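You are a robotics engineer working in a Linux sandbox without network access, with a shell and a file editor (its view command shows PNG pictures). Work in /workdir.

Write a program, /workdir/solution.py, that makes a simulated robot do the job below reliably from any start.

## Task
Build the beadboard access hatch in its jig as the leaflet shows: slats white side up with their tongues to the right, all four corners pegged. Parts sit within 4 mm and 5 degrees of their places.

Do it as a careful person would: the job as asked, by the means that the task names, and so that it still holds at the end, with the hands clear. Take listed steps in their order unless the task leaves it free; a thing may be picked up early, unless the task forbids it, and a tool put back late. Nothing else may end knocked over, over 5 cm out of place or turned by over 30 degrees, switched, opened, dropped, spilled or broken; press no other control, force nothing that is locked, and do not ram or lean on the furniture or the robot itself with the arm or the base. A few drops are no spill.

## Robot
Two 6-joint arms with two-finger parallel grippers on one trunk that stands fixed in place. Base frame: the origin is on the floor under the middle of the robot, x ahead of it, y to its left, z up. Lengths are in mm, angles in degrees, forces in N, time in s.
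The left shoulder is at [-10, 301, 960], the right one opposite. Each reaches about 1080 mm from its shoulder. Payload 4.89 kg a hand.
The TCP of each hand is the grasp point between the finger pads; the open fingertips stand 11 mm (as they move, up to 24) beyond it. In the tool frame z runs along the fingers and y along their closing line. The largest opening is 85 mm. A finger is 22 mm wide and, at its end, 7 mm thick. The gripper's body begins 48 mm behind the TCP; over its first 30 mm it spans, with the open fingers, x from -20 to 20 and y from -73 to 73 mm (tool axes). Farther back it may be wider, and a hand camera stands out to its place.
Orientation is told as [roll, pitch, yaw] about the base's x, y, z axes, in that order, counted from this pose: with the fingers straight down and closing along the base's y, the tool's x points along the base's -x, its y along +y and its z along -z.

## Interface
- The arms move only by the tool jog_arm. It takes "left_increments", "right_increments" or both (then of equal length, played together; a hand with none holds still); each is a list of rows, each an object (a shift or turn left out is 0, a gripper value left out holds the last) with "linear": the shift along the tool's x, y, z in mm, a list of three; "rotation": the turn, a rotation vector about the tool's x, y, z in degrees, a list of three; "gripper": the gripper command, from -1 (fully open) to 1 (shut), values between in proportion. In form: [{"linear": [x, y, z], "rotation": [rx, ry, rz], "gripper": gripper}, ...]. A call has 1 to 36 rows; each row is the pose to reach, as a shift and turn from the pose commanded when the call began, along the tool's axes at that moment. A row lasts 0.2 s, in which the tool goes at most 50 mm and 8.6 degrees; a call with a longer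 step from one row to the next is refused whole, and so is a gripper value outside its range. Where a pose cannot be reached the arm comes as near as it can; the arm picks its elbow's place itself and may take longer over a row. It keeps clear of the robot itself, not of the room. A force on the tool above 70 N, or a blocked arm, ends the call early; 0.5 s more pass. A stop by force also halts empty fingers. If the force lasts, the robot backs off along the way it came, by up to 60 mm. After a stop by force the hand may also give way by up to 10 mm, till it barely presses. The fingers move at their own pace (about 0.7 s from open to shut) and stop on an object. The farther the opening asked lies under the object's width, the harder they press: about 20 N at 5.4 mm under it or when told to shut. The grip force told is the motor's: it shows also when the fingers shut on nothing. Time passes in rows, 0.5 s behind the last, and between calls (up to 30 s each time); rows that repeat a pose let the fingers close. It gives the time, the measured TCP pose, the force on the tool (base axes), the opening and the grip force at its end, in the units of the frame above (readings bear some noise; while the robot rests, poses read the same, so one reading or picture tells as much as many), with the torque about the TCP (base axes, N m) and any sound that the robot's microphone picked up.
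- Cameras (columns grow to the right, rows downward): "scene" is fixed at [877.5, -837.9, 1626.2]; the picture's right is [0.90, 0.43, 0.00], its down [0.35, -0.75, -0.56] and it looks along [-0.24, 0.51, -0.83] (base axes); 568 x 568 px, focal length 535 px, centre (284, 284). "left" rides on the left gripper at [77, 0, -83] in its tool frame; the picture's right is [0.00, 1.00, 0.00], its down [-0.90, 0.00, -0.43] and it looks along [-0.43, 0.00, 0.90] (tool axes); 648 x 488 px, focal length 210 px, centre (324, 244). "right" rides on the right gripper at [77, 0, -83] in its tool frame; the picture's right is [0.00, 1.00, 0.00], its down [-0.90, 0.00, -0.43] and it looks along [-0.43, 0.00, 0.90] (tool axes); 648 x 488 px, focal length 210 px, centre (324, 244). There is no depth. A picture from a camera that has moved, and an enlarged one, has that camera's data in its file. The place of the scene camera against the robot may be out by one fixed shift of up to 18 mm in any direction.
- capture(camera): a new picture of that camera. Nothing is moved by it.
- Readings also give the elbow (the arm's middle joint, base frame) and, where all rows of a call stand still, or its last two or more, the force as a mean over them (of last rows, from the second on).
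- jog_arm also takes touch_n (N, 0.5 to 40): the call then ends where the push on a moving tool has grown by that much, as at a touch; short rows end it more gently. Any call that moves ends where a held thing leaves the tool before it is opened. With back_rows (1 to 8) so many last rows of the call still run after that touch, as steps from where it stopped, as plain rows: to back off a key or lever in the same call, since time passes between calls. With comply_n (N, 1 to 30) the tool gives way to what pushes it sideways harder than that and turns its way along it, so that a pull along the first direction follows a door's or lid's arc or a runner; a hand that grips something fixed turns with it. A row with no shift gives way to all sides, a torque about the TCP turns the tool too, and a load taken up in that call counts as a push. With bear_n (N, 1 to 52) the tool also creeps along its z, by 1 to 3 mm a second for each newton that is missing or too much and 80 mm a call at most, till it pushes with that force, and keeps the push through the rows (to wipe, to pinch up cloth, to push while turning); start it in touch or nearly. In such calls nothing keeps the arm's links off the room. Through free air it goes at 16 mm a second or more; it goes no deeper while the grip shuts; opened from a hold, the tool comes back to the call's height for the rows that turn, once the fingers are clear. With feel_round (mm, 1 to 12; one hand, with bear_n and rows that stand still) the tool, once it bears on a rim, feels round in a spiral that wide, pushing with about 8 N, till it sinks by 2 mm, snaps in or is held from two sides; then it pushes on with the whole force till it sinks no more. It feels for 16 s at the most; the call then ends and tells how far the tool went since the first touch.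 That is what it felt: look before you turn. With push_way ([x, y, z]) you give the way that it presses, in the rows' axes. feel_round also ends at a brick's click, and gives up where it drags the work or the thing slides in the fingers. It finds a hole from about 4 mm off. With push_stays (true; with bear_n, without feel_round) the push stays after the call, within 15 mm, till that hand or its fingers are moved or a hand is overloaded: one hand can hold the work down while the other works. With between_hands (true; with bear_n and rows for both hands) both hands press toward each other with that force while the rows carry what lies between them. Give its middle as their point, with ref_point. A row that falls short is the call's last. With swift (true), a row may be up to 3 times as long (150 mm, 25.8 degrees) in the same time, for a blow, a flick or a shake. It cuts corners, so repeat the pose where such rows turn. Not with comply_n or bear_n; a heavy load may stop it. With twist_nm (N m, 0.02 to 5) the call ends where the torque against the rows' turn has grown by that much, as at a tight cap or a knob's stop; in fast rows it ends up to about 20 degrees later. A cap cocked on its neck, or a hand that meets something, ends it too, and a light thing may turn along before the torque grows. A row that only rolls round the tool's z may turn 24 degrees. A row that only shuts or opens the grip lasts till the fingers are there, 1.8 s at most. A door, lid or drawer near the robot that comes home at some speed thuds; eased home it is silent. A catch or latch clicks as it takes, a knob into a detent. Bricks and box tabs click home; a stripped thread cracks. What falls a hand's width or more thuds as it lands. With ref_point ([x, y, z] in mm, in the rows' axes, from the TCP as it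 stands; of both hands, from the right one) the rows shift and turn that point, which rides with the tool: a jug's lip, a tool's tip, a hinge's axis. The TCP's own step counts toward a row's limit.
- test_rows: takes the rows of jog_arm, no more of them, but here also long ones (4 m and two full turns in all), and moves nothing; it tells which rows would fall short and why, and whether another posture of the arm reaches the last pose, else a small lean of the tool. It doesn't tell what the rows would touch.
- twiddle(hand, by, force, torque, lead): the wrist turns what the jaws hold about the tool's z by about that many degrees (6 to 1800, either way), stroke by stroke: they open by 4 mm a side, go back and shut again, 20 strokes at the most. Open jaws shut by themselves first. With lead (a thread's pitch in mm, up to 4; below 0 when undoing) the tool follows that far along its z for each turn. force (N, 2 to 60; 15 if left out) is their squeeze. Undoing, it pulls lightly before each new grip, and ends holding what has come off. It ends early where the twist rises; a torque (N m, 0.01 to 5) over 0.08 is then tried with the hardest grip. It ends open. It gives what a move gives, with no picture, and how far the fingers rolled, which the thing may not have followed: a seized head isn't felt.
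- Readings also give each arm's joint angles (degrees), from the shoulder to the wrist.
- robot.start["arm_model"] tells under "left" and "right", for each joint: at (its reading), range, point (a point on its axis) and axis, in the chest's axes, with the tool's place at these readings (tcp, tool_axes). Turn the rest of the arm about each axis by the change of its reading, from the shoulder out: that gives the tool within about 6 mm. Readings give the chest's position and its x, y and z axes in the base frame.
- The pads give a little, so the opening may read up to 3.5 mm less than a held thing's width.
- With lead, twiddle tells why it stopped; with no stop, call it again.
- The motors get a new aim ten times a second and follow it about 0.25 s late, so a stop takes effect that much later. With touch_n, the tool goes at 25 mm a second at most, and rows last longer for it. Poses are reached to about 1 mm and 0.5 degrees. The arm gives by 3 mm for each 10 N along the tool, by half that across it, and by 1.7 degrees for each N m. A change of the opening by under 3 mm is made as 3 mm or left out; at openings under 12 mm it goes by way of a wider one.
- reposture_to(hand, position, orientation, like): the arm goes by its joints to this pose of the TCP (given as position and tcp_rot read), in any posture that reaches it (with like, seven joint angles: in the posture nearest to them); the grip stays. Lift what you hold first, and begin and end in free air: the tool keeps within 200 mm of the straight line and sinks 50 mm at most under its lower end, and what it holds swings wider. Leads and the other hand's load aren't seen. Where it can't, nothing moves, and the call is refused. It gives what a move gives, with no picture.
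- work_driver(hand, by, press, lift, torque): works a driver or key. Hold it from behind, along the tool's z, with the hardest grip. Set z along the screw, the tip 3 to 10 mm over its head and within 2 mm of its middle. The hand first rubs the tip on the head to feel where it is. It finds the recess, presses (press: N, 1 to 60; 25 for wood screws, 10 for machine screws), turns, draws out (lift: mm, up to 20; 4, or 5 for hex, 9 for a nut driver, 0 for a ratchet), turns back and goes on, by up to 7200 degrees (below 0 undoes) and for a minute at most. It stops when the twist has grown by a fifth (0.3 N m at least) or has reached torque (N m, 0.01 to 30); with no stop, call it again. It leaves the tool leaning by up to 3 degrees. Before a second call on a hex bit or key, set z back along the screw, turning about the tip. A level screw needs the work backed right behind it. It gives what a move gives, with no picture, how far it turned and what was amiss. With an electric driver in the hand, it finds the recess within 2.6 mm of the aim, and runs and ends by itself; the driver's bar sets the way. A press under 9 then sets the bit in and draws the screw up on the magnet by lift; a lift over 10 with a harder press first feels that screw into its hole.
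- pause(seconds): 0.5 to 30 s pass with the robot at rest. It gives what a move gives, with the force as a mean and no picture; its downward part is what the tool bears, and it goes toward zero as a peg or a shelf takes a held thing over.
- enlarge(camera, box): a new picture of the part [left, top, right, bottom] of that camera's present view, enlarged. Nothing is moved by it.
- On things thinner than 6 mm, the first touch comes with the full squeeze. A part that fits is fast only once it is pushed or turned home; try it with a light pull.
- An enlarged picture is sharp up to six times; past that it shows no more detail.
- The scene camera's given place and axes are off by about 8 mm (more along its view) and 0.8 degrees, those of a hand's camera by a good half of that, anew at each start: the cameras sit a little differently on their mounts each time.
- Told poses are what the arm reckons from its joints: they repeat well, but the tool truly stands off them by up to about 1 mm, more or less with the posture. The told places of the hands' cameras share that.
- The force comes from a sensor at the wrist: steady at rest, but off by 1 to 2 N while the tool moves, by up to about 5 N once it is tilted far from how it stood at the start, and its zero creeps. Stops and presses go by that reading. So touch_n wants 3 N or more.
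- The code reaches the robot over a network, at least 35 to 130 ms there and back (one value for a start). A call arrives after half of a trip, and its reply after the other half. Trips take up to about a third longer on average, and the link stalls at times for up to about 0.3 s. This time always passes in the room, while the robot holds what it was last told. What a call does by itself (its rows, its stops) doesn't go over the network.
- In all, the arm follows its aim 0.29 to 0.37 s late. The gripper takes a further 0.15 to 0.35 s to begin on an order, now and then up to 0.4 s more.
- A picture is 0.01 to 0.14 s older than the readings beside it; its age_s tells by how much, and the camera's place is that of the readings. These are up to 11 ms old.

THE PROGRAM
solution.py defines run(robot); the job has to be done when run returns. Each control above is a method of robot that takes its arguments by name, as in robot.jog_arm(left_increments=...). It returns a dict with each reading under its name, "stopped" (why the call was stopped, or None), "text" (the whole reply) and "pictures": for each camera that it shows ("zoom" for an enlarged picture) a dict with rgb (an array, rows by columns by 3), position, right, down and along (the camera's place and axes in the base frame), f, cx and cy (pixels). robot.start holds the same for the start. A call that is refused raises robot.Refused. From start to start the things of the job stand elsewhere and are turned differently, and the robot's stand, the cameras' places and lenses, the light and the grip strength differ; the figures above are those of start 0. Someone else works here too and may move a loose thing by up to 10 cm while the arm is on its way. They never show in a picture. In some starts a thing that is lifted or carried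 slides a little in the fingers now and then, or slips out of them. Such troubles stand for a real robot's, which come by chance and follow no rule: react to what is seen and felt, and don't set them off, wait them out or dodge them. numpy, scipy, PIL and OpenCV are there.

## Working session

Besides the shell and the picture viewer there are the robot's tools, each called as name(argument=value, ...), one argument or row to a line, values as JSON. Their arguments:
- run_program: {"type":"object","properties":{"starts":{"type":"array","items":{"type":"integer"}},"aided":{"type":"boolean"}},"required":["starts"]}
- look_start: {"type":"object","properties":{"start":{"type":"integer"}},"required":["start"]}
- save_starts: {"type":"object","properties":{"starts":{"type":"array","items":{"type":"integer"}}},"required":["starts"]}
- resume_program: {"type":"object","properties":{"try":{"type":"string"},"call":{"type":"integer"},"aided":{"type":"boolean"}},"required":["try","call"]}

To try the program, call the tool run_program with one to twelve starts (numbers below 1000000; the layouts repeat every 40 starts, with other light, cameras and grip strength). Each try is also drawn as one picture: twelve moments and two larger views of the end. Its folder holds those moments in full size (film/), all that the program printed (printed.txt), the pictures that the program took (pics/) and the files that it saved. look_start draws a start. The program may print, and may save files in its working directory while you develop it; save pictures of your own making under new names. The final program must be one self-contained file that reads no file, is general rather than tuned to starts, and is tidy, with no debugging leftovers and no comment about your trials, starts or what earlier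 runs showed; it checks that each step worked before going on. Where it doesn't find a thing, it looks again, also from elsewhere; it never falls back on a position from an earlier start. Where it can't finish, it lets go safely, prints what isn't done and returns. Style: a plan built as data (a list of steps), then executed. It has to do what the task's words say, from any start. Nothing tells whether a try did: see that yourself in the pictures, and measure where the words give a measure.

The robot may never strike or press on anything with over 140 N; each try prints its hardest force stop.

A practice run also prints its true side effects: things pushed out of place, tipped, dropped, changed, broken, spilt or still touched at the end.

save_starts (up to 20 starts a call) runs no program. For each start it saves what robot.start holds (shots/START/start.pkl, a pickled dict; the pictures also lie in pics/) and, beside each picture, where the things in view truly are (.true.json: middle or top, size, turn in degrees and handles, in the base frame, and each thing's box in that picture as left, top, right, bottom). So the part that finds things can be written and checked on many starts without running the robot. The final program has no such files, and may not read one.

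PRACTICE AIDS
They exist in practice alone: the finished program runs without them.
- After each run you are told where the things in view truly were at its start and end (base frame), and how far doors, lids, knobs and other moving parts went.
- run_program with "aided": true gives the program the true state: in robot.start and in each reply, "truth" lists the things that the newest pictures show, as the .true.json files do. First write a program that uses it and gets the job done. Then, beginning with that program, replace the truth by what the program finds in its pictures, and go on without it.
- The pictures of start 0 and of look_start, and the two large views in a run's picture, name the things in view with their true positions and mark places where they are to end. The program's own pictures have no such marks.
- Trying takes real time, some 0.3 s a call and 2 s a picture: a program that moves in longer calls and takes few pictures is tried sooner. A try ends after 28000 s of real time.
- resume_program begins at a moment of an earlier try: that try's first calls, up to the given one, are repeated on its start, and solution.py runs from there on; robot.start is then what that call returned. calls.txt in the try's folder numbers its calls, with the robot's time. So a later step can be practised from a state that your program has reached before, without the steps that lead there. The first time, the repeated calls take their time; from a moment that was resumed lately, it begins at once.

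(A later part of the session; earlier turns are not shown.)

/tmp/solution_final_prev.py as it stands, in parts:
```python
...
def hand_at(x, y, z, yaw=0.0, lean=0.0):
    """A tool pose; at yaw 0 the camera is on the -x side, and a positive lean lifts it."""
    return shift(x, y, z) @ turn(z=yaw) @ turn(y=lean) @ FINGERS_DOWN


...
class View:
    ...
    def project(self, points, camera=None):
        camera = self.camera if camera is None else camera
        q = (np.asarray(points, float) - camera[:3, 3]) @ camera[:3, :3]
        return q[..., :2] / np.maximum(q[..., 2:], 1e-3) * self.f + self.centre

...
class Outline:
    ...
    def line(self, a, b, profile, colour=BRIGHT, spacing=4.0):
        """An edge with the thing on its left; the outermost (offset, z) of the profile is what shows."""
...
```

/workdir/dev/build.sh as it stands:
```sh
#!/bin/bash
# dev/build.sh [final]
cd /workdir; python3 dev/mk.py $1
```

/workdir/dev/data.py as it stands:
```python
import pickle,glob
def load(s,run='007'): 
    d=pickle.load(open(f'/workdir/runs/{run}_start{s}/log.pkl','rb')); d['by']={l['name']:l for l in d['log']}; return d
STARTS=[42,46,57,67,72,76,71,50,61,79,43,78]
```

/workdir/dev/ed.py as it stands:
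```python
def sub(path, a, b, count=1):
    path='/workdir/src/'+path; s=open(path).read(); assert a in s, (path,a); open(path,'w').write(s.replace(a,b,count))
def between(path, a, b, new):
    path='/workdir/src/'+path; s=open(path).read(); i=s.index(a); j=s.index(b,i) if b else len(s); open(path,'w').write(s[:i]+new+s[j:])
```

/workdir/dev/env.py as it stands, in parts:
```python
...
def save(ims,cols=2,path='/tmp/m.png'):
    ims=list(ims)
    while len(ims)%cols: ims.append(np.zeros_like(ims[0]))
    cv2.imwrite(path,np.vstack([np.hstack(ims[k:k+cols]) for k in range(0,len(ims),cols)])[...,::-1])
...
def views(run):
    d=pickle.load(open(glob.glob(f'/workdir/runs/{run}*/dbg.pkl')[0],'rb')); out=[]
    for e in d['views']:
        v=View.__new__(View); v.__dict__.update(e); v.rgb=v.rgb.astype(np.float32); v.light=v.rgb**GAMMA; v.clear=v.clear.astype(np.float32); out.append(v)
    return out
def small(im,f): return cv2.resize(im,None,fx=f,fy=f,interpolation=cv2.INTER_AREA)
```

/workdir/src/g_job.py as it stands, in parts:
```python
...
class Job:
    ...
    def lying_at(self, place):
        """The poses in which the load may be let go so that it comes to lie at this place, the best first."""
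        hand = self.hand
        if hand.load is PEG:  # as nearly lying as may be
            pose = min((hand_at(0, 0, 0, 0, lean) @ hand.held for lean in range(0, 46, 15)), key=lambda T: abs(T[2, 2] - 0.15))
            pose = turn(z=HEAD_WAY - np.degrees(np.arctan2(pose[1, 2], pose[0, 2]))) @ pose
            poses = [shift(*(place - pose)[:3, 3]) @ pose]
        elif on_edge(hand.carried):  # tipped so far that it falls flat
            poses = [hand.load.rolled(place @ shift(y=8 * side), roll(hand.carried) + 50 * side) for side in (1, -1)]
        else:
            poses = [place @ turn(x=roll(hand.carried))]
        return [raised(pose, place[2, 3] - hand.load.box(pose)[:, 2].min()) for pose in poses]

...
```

```bash
cd /workdir/dev; cat > e_tmp.py <<'EOF'
from ed import *
sub('g_job.py','''            pose = min((hand_at(0, 0, 0, 0, lean) @ hand.held for lean in range(0, 46, 15)), key=lambda T: abs(T[2, 2] - 0.15))
''','''            leaning = {lean: hand_at(0, 0, 0, 0, lean) @ hand.held for lean in range(0, 46, 15)}
            pose = leaning[min(leaning, key=lambda lean: abs(leaning[lean][2, 2] - 0.15) + lean / 300)]
''')
EOF
python3 e_tmp.py; cd ..; dev/build.sh; rm -rf /tmp/src_033; cp -r src /tmp/src_033
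```

```text
1865 lines
```

run_program(
  starts=[217,227,243,257,267,228],
)

```text
start 217: the program ran to its end; ended at 990 s after 511 calls; force stops 0; side effects: none; picture: runs/033_start217/film.png
truly, at the start (base frame, mm): grooved stile middle [462.0, 38.0, 752.0], turned 49.0 degrees; tenoned rail middle [557.0, 150.0, 752.0], turned -46.0 degrees; grooved stile middle [499.0, 117.0, 752.0], turned 44.0 degrees; tenoned rail middle [648.0, 226.0, 752.0], turned -32.0 degrees; beadboard slat middle [912.0, -396.0, 755.0], turned 45.0 degrees; button peg middle [631.0, -141.0, 762.0], turned -45.0 degrees; beadboard slat middle [967.0, -341.0, 755.0], turned 45.0 degrees; button peg middle [661.0, -123.0, 746.0], turned 13.0 degrees; beadboard slat middle [1021.0, -287.0, 755.0], turned 45.0 degrees; button peg middle [747.0, -223.0, 757.0], turned -89.0 degrees; beadboard slat middle [1076.0, -232.0, 755.0], turned 45.0 degrees; button peg middle [849.0, -248.0, 757.0], turned -93.0 degrees; leaflet middle [956.0, 190.0, 873.0], turned -40.0 degrees
truly, at the end (base frame, mm): grooved stile middle [719.0, 16.0, 764.0], turned -45.0 degrees; tenoned rail middle [854.0, 6.0, 764.0], turned 135.0 degrees; grooved stile middle [864.0, -129.0, 764.0], turned 135.0 degrees; tenoned rail middle [729.0, -118.0, 764.0], turned -45.0 degrees; beadboard slat middle [746.0, -11.0, 764.0], turned -45.0 degrees; button peg middle [661.0, -55.0, 770.0], turned -45.0 degrees; beadboard slat middle [777.0, -40.0, 764.0], turned -45.0 degrees; button peg middle [922.0, -57.0, 770.0], turned 150.0 degrees; beadboard slat middle [806.0, -70.0, 764.0], turned -45.0 degrees; button peg middle [790.0, 74.0, 770.0], turned -81.0 degrees; beadboard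 slat middle [836.0, -100.0, 764.0], turned -45.0 degrees; button peg middle [832.0, -383.0, 746.0], turned 114.0 degrees
Trouble with 'slide the first slat into the grooves': the hand was stopped on its way: stopped in row 4 (right hand): the held thing left the tool; the commanded pose is now the measured one
Trouble with 'slide the first slat into the grooves': the hand was stopped on its way: stopped in row 17 (right hand): the held thing left the tool; the commanded pose is now the measured one
Trouble with 'slide the first slat into the grooves': the hand was stopped on its way: stopped in row 3 (right hand): the held thing left the tool; the commanded pose is now the measured one
Trouble with 'slide the right stile onto the tenons': the hand was stopped on its way: stopped in row 4 (right hand): the held thing left the tool; the commanded pose is now the measured one
Trouble with 'peg the near right corner': the fingers did not get down round the peg
Trouble with 'peg the near right corner': the fingers did not get down round the peg
Trouble with 'peg the near right corner': the fingers did not get down round the peg
Trouble with 'peg the near right corner': the fingers did not get down round the peg
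Trouble with 'peg the near right corner': the fingers did not get down round the peg
Trouble with 'peg the near right corner': the fingers did not get down round the peg
Trouble with 'peg the near right corner': the fingers did not get down round the peg
Trouble with 'peg the near right corner': the fingers did not get down round the peg
Not done: peg the near right corner; look the hatch over

start 227: the program ran to its end; ended at 802 s after 385 calls; force stops 0; side effects: none; picture: runs/033_start227/film.png
truly, at the start (base frame, mm): grooved stile middle [448.0, 65.0, 752.0], turned 41.0 degrees; tenoned rail middle [557.0, 158.0, 752.0], turned 143.0 degrees; grooved stile middle [516.0, 92.0, 752.0], turned 45.0 degrees; tenoned rail middle [679.0, 239.0, 752.0], turned 125.0 degrees; beadboard slat middle [912.0, -396.0, 755.0], turned 45.0 degrees; button peg middle [592.0, -77.0, 757.0], turned -84.0 degrees; beadboard slat middle [967.0, -341.0, 755.0], turned 45.0 degrees; button peg middle [726.0, -190.0, 746.0], turned -179.0 degrees; beadboard slat middle [1021.0, -287.0, 755.0], turned 45.0 degrees; button peg middle [726.0, -254.0, 757.0], turned -29.0 degrees; beadboard slat middle [1076.0, -233.0, 755.0], turned 45.0 degrees; button peg middle [849.0, -248.0, 757.0], turned 154.0 degrees; leaflet middle [940.0, 221.0, 873.0], turned -48.0 degrees
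truly, at the end (base frame, mm): grooved stile middle [720.0, 16.0, 764.0], turned -45.0 degrees; tenoned rail middle [730.0, -118.0, 764.0], turned -45.0 degrees; grooved stile middle [864.0, -130.0, 764.0], turned 135.0 degrees; tenoned rail middle [854.0, 5.0, 764.0], turned 135.0 degrees; beadboard slat middle [747.0, -11.0, 764.0], turned -45.0 degrees; button peg middle [792.0, -188.0, 770.0], turned -77.0 degrees; beadboard slat middle [776.0, -41.0, 764.0], turned -45.0 degrees; button peg middle [791.0, 74.0, 770.0], turned -124.0 degrees; beadboard slat middle [806.0, -71.0, 764.0], turned -45.0 degrees; button peg middle [923.0, -58.0, 770.0], turned -79.0 degrees; beadboard slat middle [836.0, -101.0, 764.0], turned -45.0 degrees; button peg middle [661.0, -55.0, 770.0], turned 148.0 degrees; leaflet middle [940.0, 221.0, 873.0], turned -48.0 degrees

start 243: the program ran to its end; ended at 1066 s after 457 calls; force stops 0; side effects: none; picture: runs/033_start243/film.png
truly, at the start (base frame, mm): grooved stile middle [389.0, 27.0, 752.0], turned -137.0 degrees; tenoned rail middle [558.0, 114.0, 752.0], turned -43.0 degrees; grooved stile middle [535.0, -20.0, 752.0], turned 43.0 degrees; tenoned rail middle [634.0, 189.0, 752.0], turned -45.0 degrees; beadboard slat middle [857.0, -425.0, 753.0], turned 40.0 degrees; button peg middle [565.0, -177.0, 757.0], turned 142.0 degrees; beadboard slat middle [967.0, -412.0, 755.0], turned 45.0 degrees; button peg middle [656.0, -237.0, 762.0], turned -45.0 degrees; beadboard slat middle [1021.0, -357.0, 755.0], turned 45.0 degrees; button peg middle [757.0, -369.0, 757.0], turned 39.0 degrees; beadboard slat middle [1076.0, -303.0, 755.0], turned 45.0 degrees; button peg middle [786.0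, -327.0, 757.0], turned -127.0 degrees; leaflet middle [911.0, 161.0, 873.0], turned -53.0 degrees
truly, at the end (base frame, mm): grooved stile middle [719.0, -55.0, 764.0], turned -45.0 degrees; tenoned rail middle [729.0, -189.0, 764.0], turned -45.0 degrees; grooved stile middle [864.0, -200.0, 764.0], turned 135.0 degrees; tenoned rail middle [854.0, -65.0, 764.0], turned 135.0 degrees; beadboard slat middle [747.0, -81.0, 764.0], turned -45.0 degrees; button peg middle [793.0, -258.0, 770.0], turned 148.0 degrees; beadboard slat middle [776.0, -111.0, 764.0], turned -45.0 degrees; button peg middle [791.0, 3.0, 770.0], turned -31.0 degrees; beadboard slat middle [806.0, -141.0, 764.0], turned -45.0 degrees; button peg middle [661.0, -126.0, 770.0], turned 32.0 degrees; beadboard slat middle [836.0, -171.0, 764.0], turned -45.0 degrees; button peg middle [922.0, -128.0, 770.0], turned -122.0 degrees; leaflet middle [911.0, 161.0, 873.0], turned -53.0 degrees
Trouble with 'lay the left stile into the jig': the stile is not where it was seen
Trouble with 'slide the first slat into the grooves': the first slat is not seen in the jig
Trouble with 'slide the first slat into the grooves': the fingers did not get down round the slat
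Trouble with 'slide the first slat into the grooves': the slat is not where it was seen
Trouble with 'slide the first slat into the grooves': the fingers did not get the slat
Trouble with 'slide the first slat into the grooves': the fingers did not get down round the slat
Trouble with 'slide the fourth slat into the grooves': the hand was stopped on its way: stopped in row 6 (right hand): the held thing left the tool; the commanded pose is now the measured one

start 257: the program ran to its end; ended at 772 s after 368 calls; force stops 0; side effects: none; picture: runs/033_start257/film.png
truly, at the start (base frame, mm): grooved stile middle [462.0, 38.0, 752.0], turned 49.0 degrees; tenoned rail middle [557.0, 150.0, 752.0], turned -46.0 degrees; grooved stile middle [499.0, 117.0, 752.0], turned 44.0 degrees; tenoned rail middle [648.0, 226.0, 752.0], turned -32.0 degrees; beadboard slat middle [912.0, -396.0, 755.0], turned 45.0 degrees; button peg middle [631.0, -141.0, 762.0], turned -45.0 degrees; beadboard slat middle [967.0, -341.0, 755.0], turned 45.0 degrees; button peg middle [661.0, -123.0, 746.0], turned 13.0 degrees; beadboard slat middle [1021.0, -287.0, 755.0], turned 45.0 degrees; button peg middle [747.0, -223.0, 757.0], turned -89.0 degrees; beadboard slat middle [1076.0, -232.0, 755.0], turned 45.0 degrees; button peg middle [849.0, -248.0, 757.0], turned -93.0 degrees; leaflet middle [956.0, 190.0, 873.0], turned -40.0 degrees
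truly, at the end (base frame, mm): grooved stile middle [719.0, 16.0, 764.0], turned -45.0 degrees; tenoned rail middle [854.0, 6.0, 764.0], turned 135.0 degrees; grooved stile middle [864.0, -129.0, 764.0], turned 135.0 degrees; tenoned rail middle [730.0, -118.0, 764.0], turned -45.0 degrees; beadboard slat middle [746.0, -11.0, 764.0], turned -45.0 degrees; button peg middle [661.0, -55.0, 770.0], turned -45.0 degrees; beadboard slat middle [776.0, -40.0, 764.0], turned -45.0 degrees; button peg middle [922.0, -57.0, 770.0], turned 146.0 degrees; beadboard slat middle [806.0, -71.0, 764.0], turned -45.0 degrees; button peg middle [790.0, 74.0, 770.0], turned -79.0 degrees; beadboard slat middle [837.0, -100.0, 764.0], turned -45.0 degrees; button peg middle [793.0, -187.0, 770.0], turned -95.0 degrees; leaflet middle [956.0, 190.0, 873.0], turned -40.0 degrees

start 267: the program ran to its end; ended at 801 s after 387 calls; force stops 0; side effects: none; picture: runs/033_start267/film.png
truly, at the start (base frame, mm): grooved stile middle [448.0, 65.0, 752.0], turned 41.0 degrees; tenoned rail middle [557.0, 158.0, 752.0], turned 143.0 degrees; grooved stile middle [516.0, 92.0, 752.0], turned 45.0 degrees; tenoned rail middle [679.0, 239.0, 752.0], turned 125.0 degrees; beadboard slat middle [912.0, -396.0, 755.0], turned 45.0 degrees; button peg middle [592.0, -77.0, 757.0], turned -84.0 degrees; beadboard slat middle [967.0, -341.0, 755.0], turned 45.0 degrees; button peg middle [726.0, -190.0, 746.0], turned -179.0 degrees; beadboard slat middle [1021.0, -287.0, 755.0], turned 45.0 degrees; button peg middle [726.0, -254.0, 757.0], turned -29.0 degrees; beadboard slat middle [1076.0, -233.0, 755.0], turned 45.0 degrees; button peg middle [849.0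, -248.0, 757.0], turned 154.0 degrees; leaflet middle [940.0, 221.0, 873.0], turned -48.0 degrees
truly, at the end (base frame, mm): grooved stile middle [719.0, 16.0, 764.0], turned -45.0 degrees; tenoned rail middle [729.0, -119.0, 764.0], turned -45.0 degrees; grooved stile middle [864.0, -129.0, 764.0], turned 135.0 degrees; tenoned rail middle [854.0, 5.0, 764.0], turned 135.0 degrees; beadboard slat middle [746.0, -12.0, 764.0], turned -45.0 degrees; button peg middle [792.0, -187.0, 770.0], turned -80.0 degrees; beadboard slat middle [775.0, -42.0, 764.0], turned -45.0 degrees; button peg middle [790.0, 74.0, 770.0], turned -123.0 degrees; beadboard slat middle [806.0, -71.0, 764.0], turned -45.0 degrees; button peg middle [922.0, -58.0, 770.0], turned -90.0 degrees; beadboard slat middle [835.0, -101.0, 764.0], turned -45.0 degrees; button peg middle [661.0, -55.0, 770.0], turned 149.0 degrees; leaflet middle [940.0, 221.0, 873.0], turned -48.0 degrees

start 228: the program ran to its end; ended at 697 s after 349 calls; force stops 0; side effects: none; picture: runs/033_start228/film.png
truly, at the start (base frame, mm): grooved stile middle [417.0, -72.0, 752.0], turned 37.0 degrees; tenoned rail middle [599.0, 44.0, 752.0], turned -42.0 degrees; grooved stile middle [459.0, 14.0, 752.0], turned 42.0 degrees; tenoned rail middle [594.0, 164.0, 752.0], turned 136.0 degrees; beadboard slat middle [821.0, -475.0, 754.0], turned 45.0 degrees; button peg middle [552.0, -140.0, 757.0], turned 118.0 degrees; beadboard slat middle [931.0, -447.0, 755.0], turned 45.0 degrees; button peg middle [662.0, -269.0, 757.0], turned -74.0 degrees; beadboard slat middle [986.0, -393.0, 755.0], turned 45.0 degrees; button peg middle [836.0, -370.0, 757.0], turned 108.0 degrees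; beadboard slat middle [1040.0, -339.0, 755.0], turned 45.0 degrees; button peg middle [707.0, -377.0, 757.0], turned -78.0 degrees; leaflet middle [887.0, 112.0, 873.0], turned -53.0 degrees
truly, at the end (base frame, mm): grooved stile middle [684.0, -90.0, 764.0], turned -45.0 degrees; tenoned rail middle [694.0, -225.0, 764.0], turned -45.0 degrees; grooved stile middle [829.0, -235.0, 764.0], turned 135.0 degrees; tenoned rail middle [818.0, -100.0, 764.0], turned 135.0 degrees; beadboard slat middle [711.0, -117.0, 764.0], turned -45.0 degrees; button peg middle [757.0, -293.0, 770.0], turned 174.0 degrees; beadboard slat middle [741.0, -147.0, 764.0], turned -45.0 degrees; button peg middle [755.0, -32.0, 770.0], turned -80.0 degrees; beadboard slat middle [771.0, -176.0, 764.0], turned -45.0 degrees; button peg middle [626.0, -161.0, 770.0], turned 100.0 degrees; beadboard slat middle [801.0, -206.0, 764.0], turned -45.0 degrees; button peg middle [887.0, -164.0, 770.0], turned -79.0 degrees; leaflet middle [887.0, 112.0, 873.0], turned -53.0 degrees
```

```bash
cd /workdir; sed -n '/== peg the far left/,$p' runs/033_start217/log.txt | grep -v -E "^   \[pic|peg in hand|  hole |  at |pressed|heads" | cut -c1-190 | head -90
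```

```text
== peg the far left corner
  pegs [[375.0, -201.0, 8.0], [65.0, -173.0, 8.0], [211.0, -149.0, 8.0], [86.0, -146.0, 8.0]]
  peg read [ 210.42 -150.46   14.6 ] axis [ 0.01 -0.06  1.  ] overlap 0.94
  grip plan 4.58 27 [ 210.42 -150.46   30.1     0.      0.     75.  ]
  grip 14.80 36.30 [-0.2  -0.24 -0.02] [ 0.32  0.1   0.08 -0.2  -0.2  -0.1 ]
  sunk [ -0.06   0.85 -16.36] 16.32 [-0.21  0.07 -0.1 ] False
== peg the far right corner
  pegs [[375.0, -200.0, 8.0], [66.0, -173.0, 8.0], [86.0, -146.0, 8.0]]
  peg read [  85.77 -144.93   -4.55] axis [ 0.81 -0.56  0.16] overlap 0.90
  grip plan -6.47 22 [  96.78 -152.5    12.07   14.45   46.5   -32.46]
  drawn out [  61.77 -143.93   23.91] [ 231.43 -143.7    24.22] 242.45 [-0.07  0.07 -0.4 ] False
  peg read [ 239.88 -143.67   -5.06] axis [0.99 0.01 0.14] overlap 0.88
  grip plan -5.44 27 [ 249.13 -143.6    15.19   -0.17   42.      0.44]
  grip 34.80 36.80 [0.6  0.4  0.44] [ 0.18 -0.5  -0.16 -0.1   0.1   0.1 ]
  put down [-274.78  -81.53   -0.56] -3.67
  peg read [-274.66  -81.22   -5.81] axis [ 0.49 -0.86  0.17] overlap 0.91
  grip plan 2.24 27 [-268.03  -92.79   13.17   28.29   48.8   -55.52]
  grip 14.80 36.90 [ 0.01 -0.58 -0.02] [ 0.16 -0.05  0.12 -0.14  0.1   0.17]
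  sunk [ -0.17   0.33 -14.15] 14.18 [-0.07 -0.49  0.2 ] False
== peg the near left corner
  pegs [[375.0, -201.0, 8.0], [66.0, -173.0, 8.0]]
  peg read [  70.38 -173.27   19.01] axis [-0.   -0.16  0.99] overlap 0.93
  grip plan 5.65 27 [  70.38 -173.27   34.51    0.      0.     90.  ]
  grip 14.80 36.80 [-0.07  0.06  0.55] [-0.57  0.19  0.19  0.1   0.1   0.  ]
  sunk [ -0.29   0.26 -16.37] 16.10 [-0.   -0.14  0.6 ] False
== peg the near right corner
  pegs [[375.0, -201.0, 8.0]]
  peg read [ 385.92 -196.08   -4.57] axis [0.36 0.93 0.05] overlap 0.87
  grip plan 1.79 27 [ 390.68 -183.77   12.71  -32.34   47.15   63.47]
  met 7.04 stopped in row 9 (right hand): the force on the tool changed by as much as was asked; the commanded pose now lies on the row's line, as far along as the tool got
  TROUBLE the fingers did not get down round the peg [ 385.87 -196.14   21.72] 27.20
  pegs [[375.0, -200.0, 8.0]]
  pegs []
  pegs [[382.0, -198.0, 8.0]]
  pegs [[378.0, -184.0, 8.0], [143.0, -174.0, 8.0]]
  peg read [ 386.43 -195.8    -3.42] axis [0.36 0.92 0.15] overlap 0.89
  grip plan 2.75 27 [ 391.26 -183.4    13.67  -32.26   47.18   63.31]
  met 6.26 stopped in row 9 (right hand): the force on the tool changed by as much as was asked; the commanded pose now lies on the row's line, as far along as the tool got
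  TROUBLE the fingers did not get down round the peg [ 386.72 -196.     21.82] 27.20
  pegs [[374.0, -200.0, 8.0]]
  pegs []
  pegs [[382.0, -198.0, 8.0]]
  pegs [[378.0, -184.0, 8.0]]
  pegs []
  peg read [ 386.31 -195.63   -4.65] axis [0.36 0.92 0.15] overlap 0.89
  grip plan 2.17 27 [ 391.2  -183.25   13.1   -32.13   47.24   63.06]
  met 6.94 stopped in row 9 (right hand): the force on the tool changed by as much as was asked; the commanded pose now lies on the row's line, as far along as the tool got
  TROUBLE the fingers did not get down round the peg [ 386.72 -195.29   21.92] 27.20
  pegs [[375.0, -200.0, 8.0]]
  pegs []
  pegs [[382.0, -198.0, 8.0]]
  pegs [[378.0, -183.0, 8.0]]
  pegs []
  peg read [ 386.59 -195.84   -5.34] axis [0.37 0.92 0.13] overlap 0.89
  grip plan 2.09 27 [ 391.54 -183.5    13.02  -31.98   47.3    62.77]
  met 6.90 stopped in row 9 (right hand): the force on the tool changed by as much as was asked; the commanded pose now lies on the row's line, as far along as the tool got
  TROUBLE the fingers did not get down round the peg [ 386.51 -195.79   21.82] 27.20
  pegs [[374.0, -200.0, 8.0]]
  pegs []
  pegs [[382.0, -198.0, 8.0]]
  pegs [[378.0, -184.0, 8.0]]
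  pegs []
  peg read [ 386.27 -196.21   -4.5 ] axis [0.36 0.93 0.02] overlap 0.87
  grip plan 1.65 27 [ 391.03 -183.93   12.57  -32.3    47.17   63.4 ]
  met 7.45 stopped in row 9 (right hand): the force on the tool changed by as much as was asked; the commanded pose now lies on the row's line, as far along as the tool got
  TROUBLE the fingers did not get down round the peg [ 386.01 -196.56   22.02] 26.80
  pegs [[374.0, -200.0, 8.0]]
  pegs []
  pegs [[382.0, -198.0, 8.0]]
  pegs [[378.0, -183.0, 8.0]]
  pegs []
  peg read [ 386.58 -195.79   -6.01] axis [ 0.37  0.92 -0.13] overlap 0.88
  grip plan -inf 0 False
  met 7.11 stopped in row 9 (right hand): the force on the tool changed by as much as was asked; the commanded pose now lies on the row's line, as far along as the tool got
  TROUBLE the fingers did not get down round the peg [ 386.51 -195.93   22.02] 27.20
  pegs [[374.0, -200.0, 8.0]]
  pegs []
  pegs [[382.0, -198.0, 8.0]]
  pegs [[379.0, -184.0, 8.0]]
  pegs []
  peg read [ 386.44 -195.73   -4.81] axis [0.36 0.92 0.14] overlap 0.89
  grip plan 2.16 27 [ 391.33 -183.35   13.08  -32.14   47.23   63.08]
  met 7.05 stopped in row 9 (right hand): the force on the tool changed by as much as was asked; the commanded pose now lies on the row's line, as far along as the tool got
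  TROUBLE the fingers did not get down round the peg [ 386.57 -196.14   22.02] 27.60
  pegs [[374.0, -200.0, 8.0]]
  pegs []
  pegs [[382.0, -198.0, 8.0]]
  pegs [[379.0, -184.0, 8.0]]
  pegs []
  peg read [ 386.69 -195.45   -4.6 ] axis [0.37 0.92 0.13] overlap 0.89
```

```bash
cd /workdir; sed -n '/== slide the first slat/,/== slide the second/p' runs/033_start243/log.txt | grep -v -E "shows" | cut -c1-230 | head -90
```

```text
== slide the first slat into the grooves
   [pic 23]
  seen [('slat', 450.0, -0.0, -1.0, 180, 1), ('slat', 449.0, -77.0, -0.0, 180, 1), ('slat', 382.0, -163.0, -2.0, 173, 3), ('slat', 449.0, 76.0, -0.0, -180, 1)]
   [pic 24]
  hover slat [-1.08  1.29 -1.89 -1.44  3.81  1.54] z -3.4 slope 6.7 1.00 1.25 (0, 0, 9) [ 381.8  -162.84   -1.57   -4.34    1.42  173.34]
  grip 47.10 20.90 [-0.03  0.31  1.09] [-0.41 -0.48 -0.82 -0.08  0.08 -0.15]
   [pic 25]
  in hand [ 0.86 -0.31 -0.07  0.04  0.06  0.05] 0 gap 47.10
   [pic 26]
  in hand [ 0.22 -0.4  -1.26  0.08 -0.28 -0.12] 0 gap 47.10
  lowered [0.16 0.91 0.38] -0.31 [0.14 0.14 1.9 ] [0.01 0.04 0.01]
  level 0.60 0.04
  slid [-160.    0.    0.] True [218.69  -0.07   8.48] 90.19 [1.84 0.01 2.2 ] [-0.    0.03 -0.02]
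  level 0.00 0.18
  slid [-160.    0.    0.] False [78.57  0.43  6.98] 90.19 [0.71 0.43 0.3 ] [-0.06  0.11 -0.01]
   [pic 27]
  check [15.33  0.43  0.  ] -0.22 0.20 0.00
   [pic 28]
  check [17.14  0.    0.  ] -0.09 0.07 0.00
  TROUBLE the first slat is not seen in the jig [ 61.74   9.27 140.41] 85.10
   [pic 29]
  seen [('slat', 229.0, 1.0, -1.0, 90, 1), ('slat', 436.0, -1.0, -1.0, -180, 2), ('slat', 430.0, 71.0, 9.0, 179, 2), ('slat', -124.0, -101.0, 13.0, 178, 3)]
   [pic 30]
  hover slat [ 0.81  0.7   0.27  0.14  0.57 -0.41] z -1.1 slope 0.2 0.99 1.24 (0, 0, 9) [229.26   0.51  -1.39   0.41  -0.79  90.49]
  met 4.72 stopped in row 6 (right hand): the force on the tool changed by as much as was asked; the commanded pose now lies on the row's line, as far along as the tool got
  TROUBLE the fingers did not get down round the slat [228.72   2.04  26.81] 56.20
   [pic 31]
  seen [('slat', 445.0, 74.0, 3.0, 180, 1), ('slat', 435.0, -1.0, -0.0, -180, 1), ('slat', 229.0, 1.0, -1.0, 91, 1), ('slat', -123.0, -101.0, 13.0, 178, 3)]
   [pic 32]
  seen [('slat', 229.0, -1.0, -2.0, 91, 1)]
   [pic 33]
  seen [('slat', 228.0, 2.0, -2.0, 90, 0), ('slat', 449.0, -0.0, -1.0, 180, 0), ('slat', 449.0, -77.0, -1.0, 180, 0), ('slat', 449.0, 76.0, -0.0, -180, 3)]
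   [pic 34]
  seen [('slat', 450.0, -1.0, -1.0, -180, 1), ('slat', 450.0, 76.0, -1.0, -180, 1), ('slat', 449.0, -78.0, -0.0, -180, 1)]
   [pic 35]
  seen [('slat', 449.0, 76.0, -0.0, -180, 1), ('slat', 449.0, -0.0, -1.0, 180, 1), ('slat', 228.0, 2.0, -2.0, 89, 1), ('slat', 449.0, -76.0, -1.0, 180, 2)]
   [pic 36]
  seen [('slat', 229.0, 1.0, -1.0, 90, 1)]
   [pic 37]
  hover None [-0.  0.  0. -0. -0. -0.] z 12.7 slope 2.6 (0, 0, 9) [-122.57 -101.04   12.69    0.1     4.04  177.55]
  TROUBLE the slat is not where it was seen [-122.9  -101.09   87.01] 59.30
   [pic 38]
  seen [('slat', 435.0, -1.0, -0.0, -179, 2), ('slat', 229.0, 0.0, -1.0, 91, 1), ('slat', 430.0, 71.0, 9.0, 179, 2), ('slat', -89.0, -99.0, 21.0, 177, 3), ('slat', -124.0, -101.0, 13.0, 178, 3)]
   [pic 39]
  seen [('slat', 229.0, -8.0, -2.0, 91, 1)]
   [pic 40]
  seen [('slat', 449.0, -1.0, 0.0, -180, 1), ('slat', 228.0, 1.0, -2.0, 90, 0), ('slat', 450.0, -77.0, -1.0, 180, 1), ('slat', 449.0, 76.0, -0.0, -180, 2)]
   [pic 41]
  seen [('slat', 449.0, -78.0, 0.0, -180, 2), ('slat', 450.0, -1.0, -1.0, -180, 1), ('slat', 450.0, 76.0, -1.0, -180, 1)]
   [pic 42]
  seen [('slat', 228.0, 2.0, -1.0, 90, 1), ('slat', 449.0, 0.0, -1.0, 180, 1), ('slat', 449.0, 77.0, -1.0, -180, 1), ('slat', 449.0, -76.0, -1.0, 180, 1)]
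   [pic 43]
  seen [('slat', 228.0, 1.0, -1.0, 90, 1)]
   [pic 44]
  hover slat [  3.65   3.38  18.78  -3.17  45.85 173.5 ] z 39.1 slope 33.0 0.85 1.10 (0, 0, 9) [-88.76 -99.47  20.51   0.37  -5.2  177.41]
   [pic 45]
  hover slat [-19.17  -3.02  -1.64   0.17  -2.04   1.35] z 36.9 slope 33.1 0.63 0.88 (0, 0, 9) [ -92.51 -103.78   39.08   33.      1.64   -2.99]
   [pic 46]
  hover slat [-3.83 -1.25 -0.94  0.74  0.    0.02] z 35.4 slope 33.9 0.63 0.88 (0, 0, 9) [-111.84 -104.63   36.87   33.12   -0.73   -2.27]
  grip 35.30 0.00 [0.47 0.31 0.28] [-0.17 -0.34  0.04  0.1  -0.23  0.06]
  TROUBLE the fingers did not get the slat [-115.87 -108.21   69.91] 56.20
   [pic 47]
  seen [('slat', 229.0, 1.0, -1.0, 90, 1), ('slat', 436.0, -1.0, -0.0, -180, 1), ('slat', 429.0, 71.0, 9.0, 180, 1), ('slat', -89.0, -99.0, 20.0, 177, 3), ('slat', -124.0, -101.0, 13.0, 178, 3)]
   [pic 48]
  seen [('slat', 229.0, -9.0, -2.0, 90, 1)]
   [pic 49]
  seen [('slat', 450.0, -0.0, -1.0, -180, 1), ('slat', 228.0, 2.0, -2.0, 90, 0), ('slat', 450.0, -77.0, -1.0, 180, 0), ('slat', 447.0, 73.0, 7.0, -179, 4)]
   [pic 50]
  seen [('slat', 450.0, -1.0, -1.0, -180, 1), ('slat', 450.0, 76.0, -1.0, -180, 1), ('slat', 447.0, -80.0, 6.0, -179, 3)]
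   [pic 51]
  seen [('slat', 449.0, 76.0, -0.0, -180, 1), ('slat', 228.0, 1.0, -1.0, 90, 1), ('slat', 449.0, -1.0, 1.0, 180, 1), ('slat', 449.0, -77.0, 0.0, 180, 2)]
   [pic 52]
  seen [('slat', 229.0, 1.0, -1.0, 90, 1)]
   [pic 53]
  hover slat [ 0.25  0.28 -0.48  0.76 -0.02 -0.01] z -1.1 slope 0.3 0.99 1.24 (0, 0, 9) [228.61   1.37  -0.62  -0.76  -0.84  90.06]
  met 4.51 stopped in row 6 (right hand): the force on the tool changed by as much as was asked; the commanded pose now lies on the row's line, as far along as the tool got
  drawing 0 0.05 [24.    0.02] 0.40 [0.14 0.42 0.4 ]
    pressed 0.40 [0.49 0.21 2.9 ]
    drawn [23.79 -0.12  0.4 ] [-1.07  1.2   3.4 ] None
  TROUBLE the fingers did not get down round the slat [252.55   1.64  66.01] 46.40
   [pic 54]
  seen [('slat', 252.0, 1.0, -1.0, 89, 0), ('slat', 436.0, -1.0, -1.0, -180, 1), ('slat', 429.0, 71.0, 10.0, 180, 1), ('slat', -89.0, -99.0, 21.0, 177, 3), ('slat', -124.0, -101.0, 13.0, 178, 3)]
   [pic 55]
  hover slat [ 0.14  0.6  -0.11  0.12 -0.58  0.44] z -0.7 slope 0.3 1.00 1.25 (0, 0, 9) [252.32   0.95  -0.58  -0.21   0.4   89.14]
  grip 47.10 21.10 [0.22 0.53 0.13] [-0.25 -0.12 -0.   -0.1   0.2  -0.14]
   [pic 56]
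  in hand [-0.31 -0.43  0.28  0.04  0.65 -0.09] 0 gap 47.10
   [pic 57]
  in hand [-0.24 -0.19  0.14  0.06 -0.14 -0.18] 0 gap 47.10
  lowered [ 0.35  0.11 -0.28] -0.20 [0.21 0.07 2.  ] [-0.18  0.06  0.  ]
```

```bash
cd /workdir/dev; grep -n "pic" ../runs/033_start217/log.txt | tail -3; grep -n -E "TROUBLE|^==|seen|hover|put down|draw" ../runs/033_start217/log.txt | sed -n '1,400p' | cut -c1-210 | sed -n '/first slat/,/second slat/p' | head -40; python3 - <<'EOF'
from env import *
V=views('033_start217'); W=views('033_start243')
r=lambda v: cv2.resize(v.rgb.astype(np.uint8),(648,488))
save([r(V[-1]),r(V[-2]),r(V[-3]),r(W[27]),r(W[29]),r(W[44])],3)
EOF
```

```text
543:   [pic 133]
545:   [pic 134]
546:   [pic 135]
87:== slide the first slat into the grooves
96:  seen [('slat', 450.0, -79.0, -0.0, 180, 2), ('slat', 450.0, -2.0, -1.0, 180, 0), ('slat', 450.0, -156.0, -1.0, 180, 2), ('slat', 450.0, 74.0, -1.0, -180, 1)]
99:  hover slat [-0.24  1.52 -1.07 -1.32  0.97  0.09] z -2.1 slope 0.6 1.00 1.25 (0, 0, 9) [ 449.8  -155.7    -1.12    0.81    2.78  179.92]
101:  TROUBLE the hand was stopped on its way: stopped in row 4 (right hand): the held thing left the tool; the commanded pose is now the measured one [ 449.64 -157.79   51.42] 35.20
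124:  seen [('slat', 450.0, -4.0, -2.0, -180, 2), ('slat', 450.0, 73.0, -3.0, 180, 2), ('slat', 450.0, -80.0, -3.0, -180, 0), ('slat', 450.0, -157.0, -2.0, -178, 3)]
127:  hover slat [-0.5  -0.32  0.09  2.3   0.37  0.01] z -2.1 slope 0.9 1.00 1.25 (0, 0, 9) [ 450.14 -156.83   -2.19   -0.04    4.92 -178.19]
131:  TROUBLE the hand was stopped on its way: stopped in row 17 (right hand): the held thing left the tool; the commanded pose is now the measured one [243.23 -10.62  65.82] 35.20
154:  seen [('slat', 276.0, -27.0, 0.0, 124, 1), ('slat', 448.0, -4.0, 1.0, -180, 2), ('slat', 448.0, -79.0, 0.0, -180, 1), ('slat', 448.0, 73.0, -0.0, -179, 2)]
157:  hover slat [-0.16  0.05 -0.2   1.68 -0.11  0.13] z -0.1 slope 0.5 1.00 1.25 (0, 0, 9) [275.98 -27.14   0.09  -1.28  -1.2  124.3 ]
159:  TROUBLE the hand was stopped on its way: stopped in row 3 (right hand): the held thing left the tool; the commanded pose is now the measured one [275.88 -27.26  53.32] 35.20
182:  seen [('slat', 271.0, -30.0, -0.0, 122, 0), ('slat', 448.0, -79.0, 0.0, -180, 1), ('slat', 449.0, 73.0, -1.0, -179, 1), ('slat', 449.0, -2.0, -1.0, -180, 0)]
185:  hover slat [-0.23 -0.18  0.06  0.62 -0.   -0.  ] z -0.3 slope 0.4 1.00 1.25 (0, 0, 9) [271.34 -30.5   -0.34  -0.47  -0.21 121.72]
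199:== slide the second slat into the grooves
```

View /tmp/m.png

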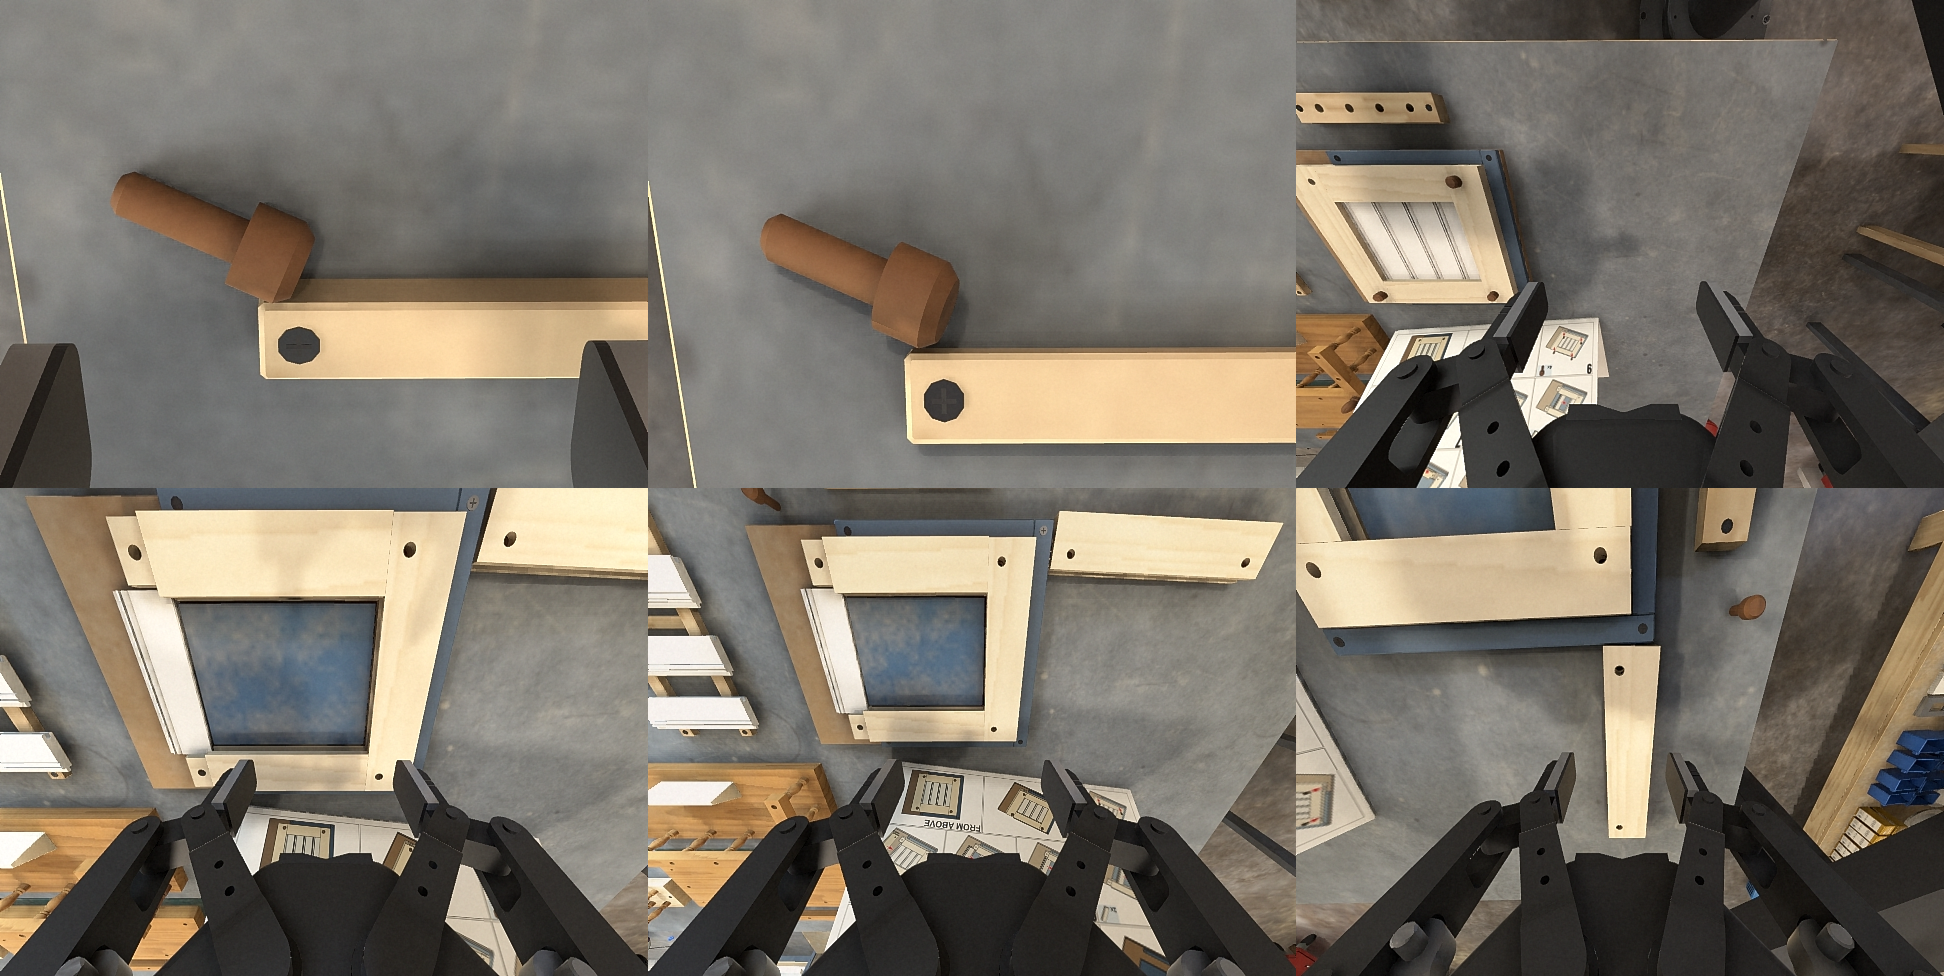

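```bash
cd /workdir/dev; python3 - <<'EOF'
from env import *
ims=[]
for run in ['033_start217','033_start228','033_start243','021_start200','021_start205','021_start210']:
    V=views(run)
    c=[v for v in V if v.rgb.shape[1]==648 and v.f<300 and abs(v.tool[0,3]-300)<40 and abs(v.tool[1,3]+30)<45 and v.tool[2,3]>150]
    v=c[-1] if run!='033_start217' else [v for v in V if v.f<300 and abs(v.tool[0,3]-330)<5][-1]
    xs,ys=np.meshgrid(np.arange(300,620,.5),np.arange(200,-260,-.5))
    px=v.project(np.c_[xs.ravel(),ys.ravel(),np.full(xs.size,-2.0)]).reshape(*xs.shape,2).astype(np.float32)-0.5
    im=cv2.remap(v.rgb.astype(np.uint8),px[...,0],px[...,1],cv2.INTER_CUBIC)
    for x in (392,408,492,508): cv2.line(im,(int((x-300)*2),0),(int((x-300)*2),999),(255,0,0),1)
    for y in (-190,110): cv2.line(im,(0,int((200-y)*2)),(999,int((200-y)*2)),(255,0,0),1)
    ims.append(im)
save([small(i,0.75) for i in ims],3)
EOF
```

```text
(no output)
```

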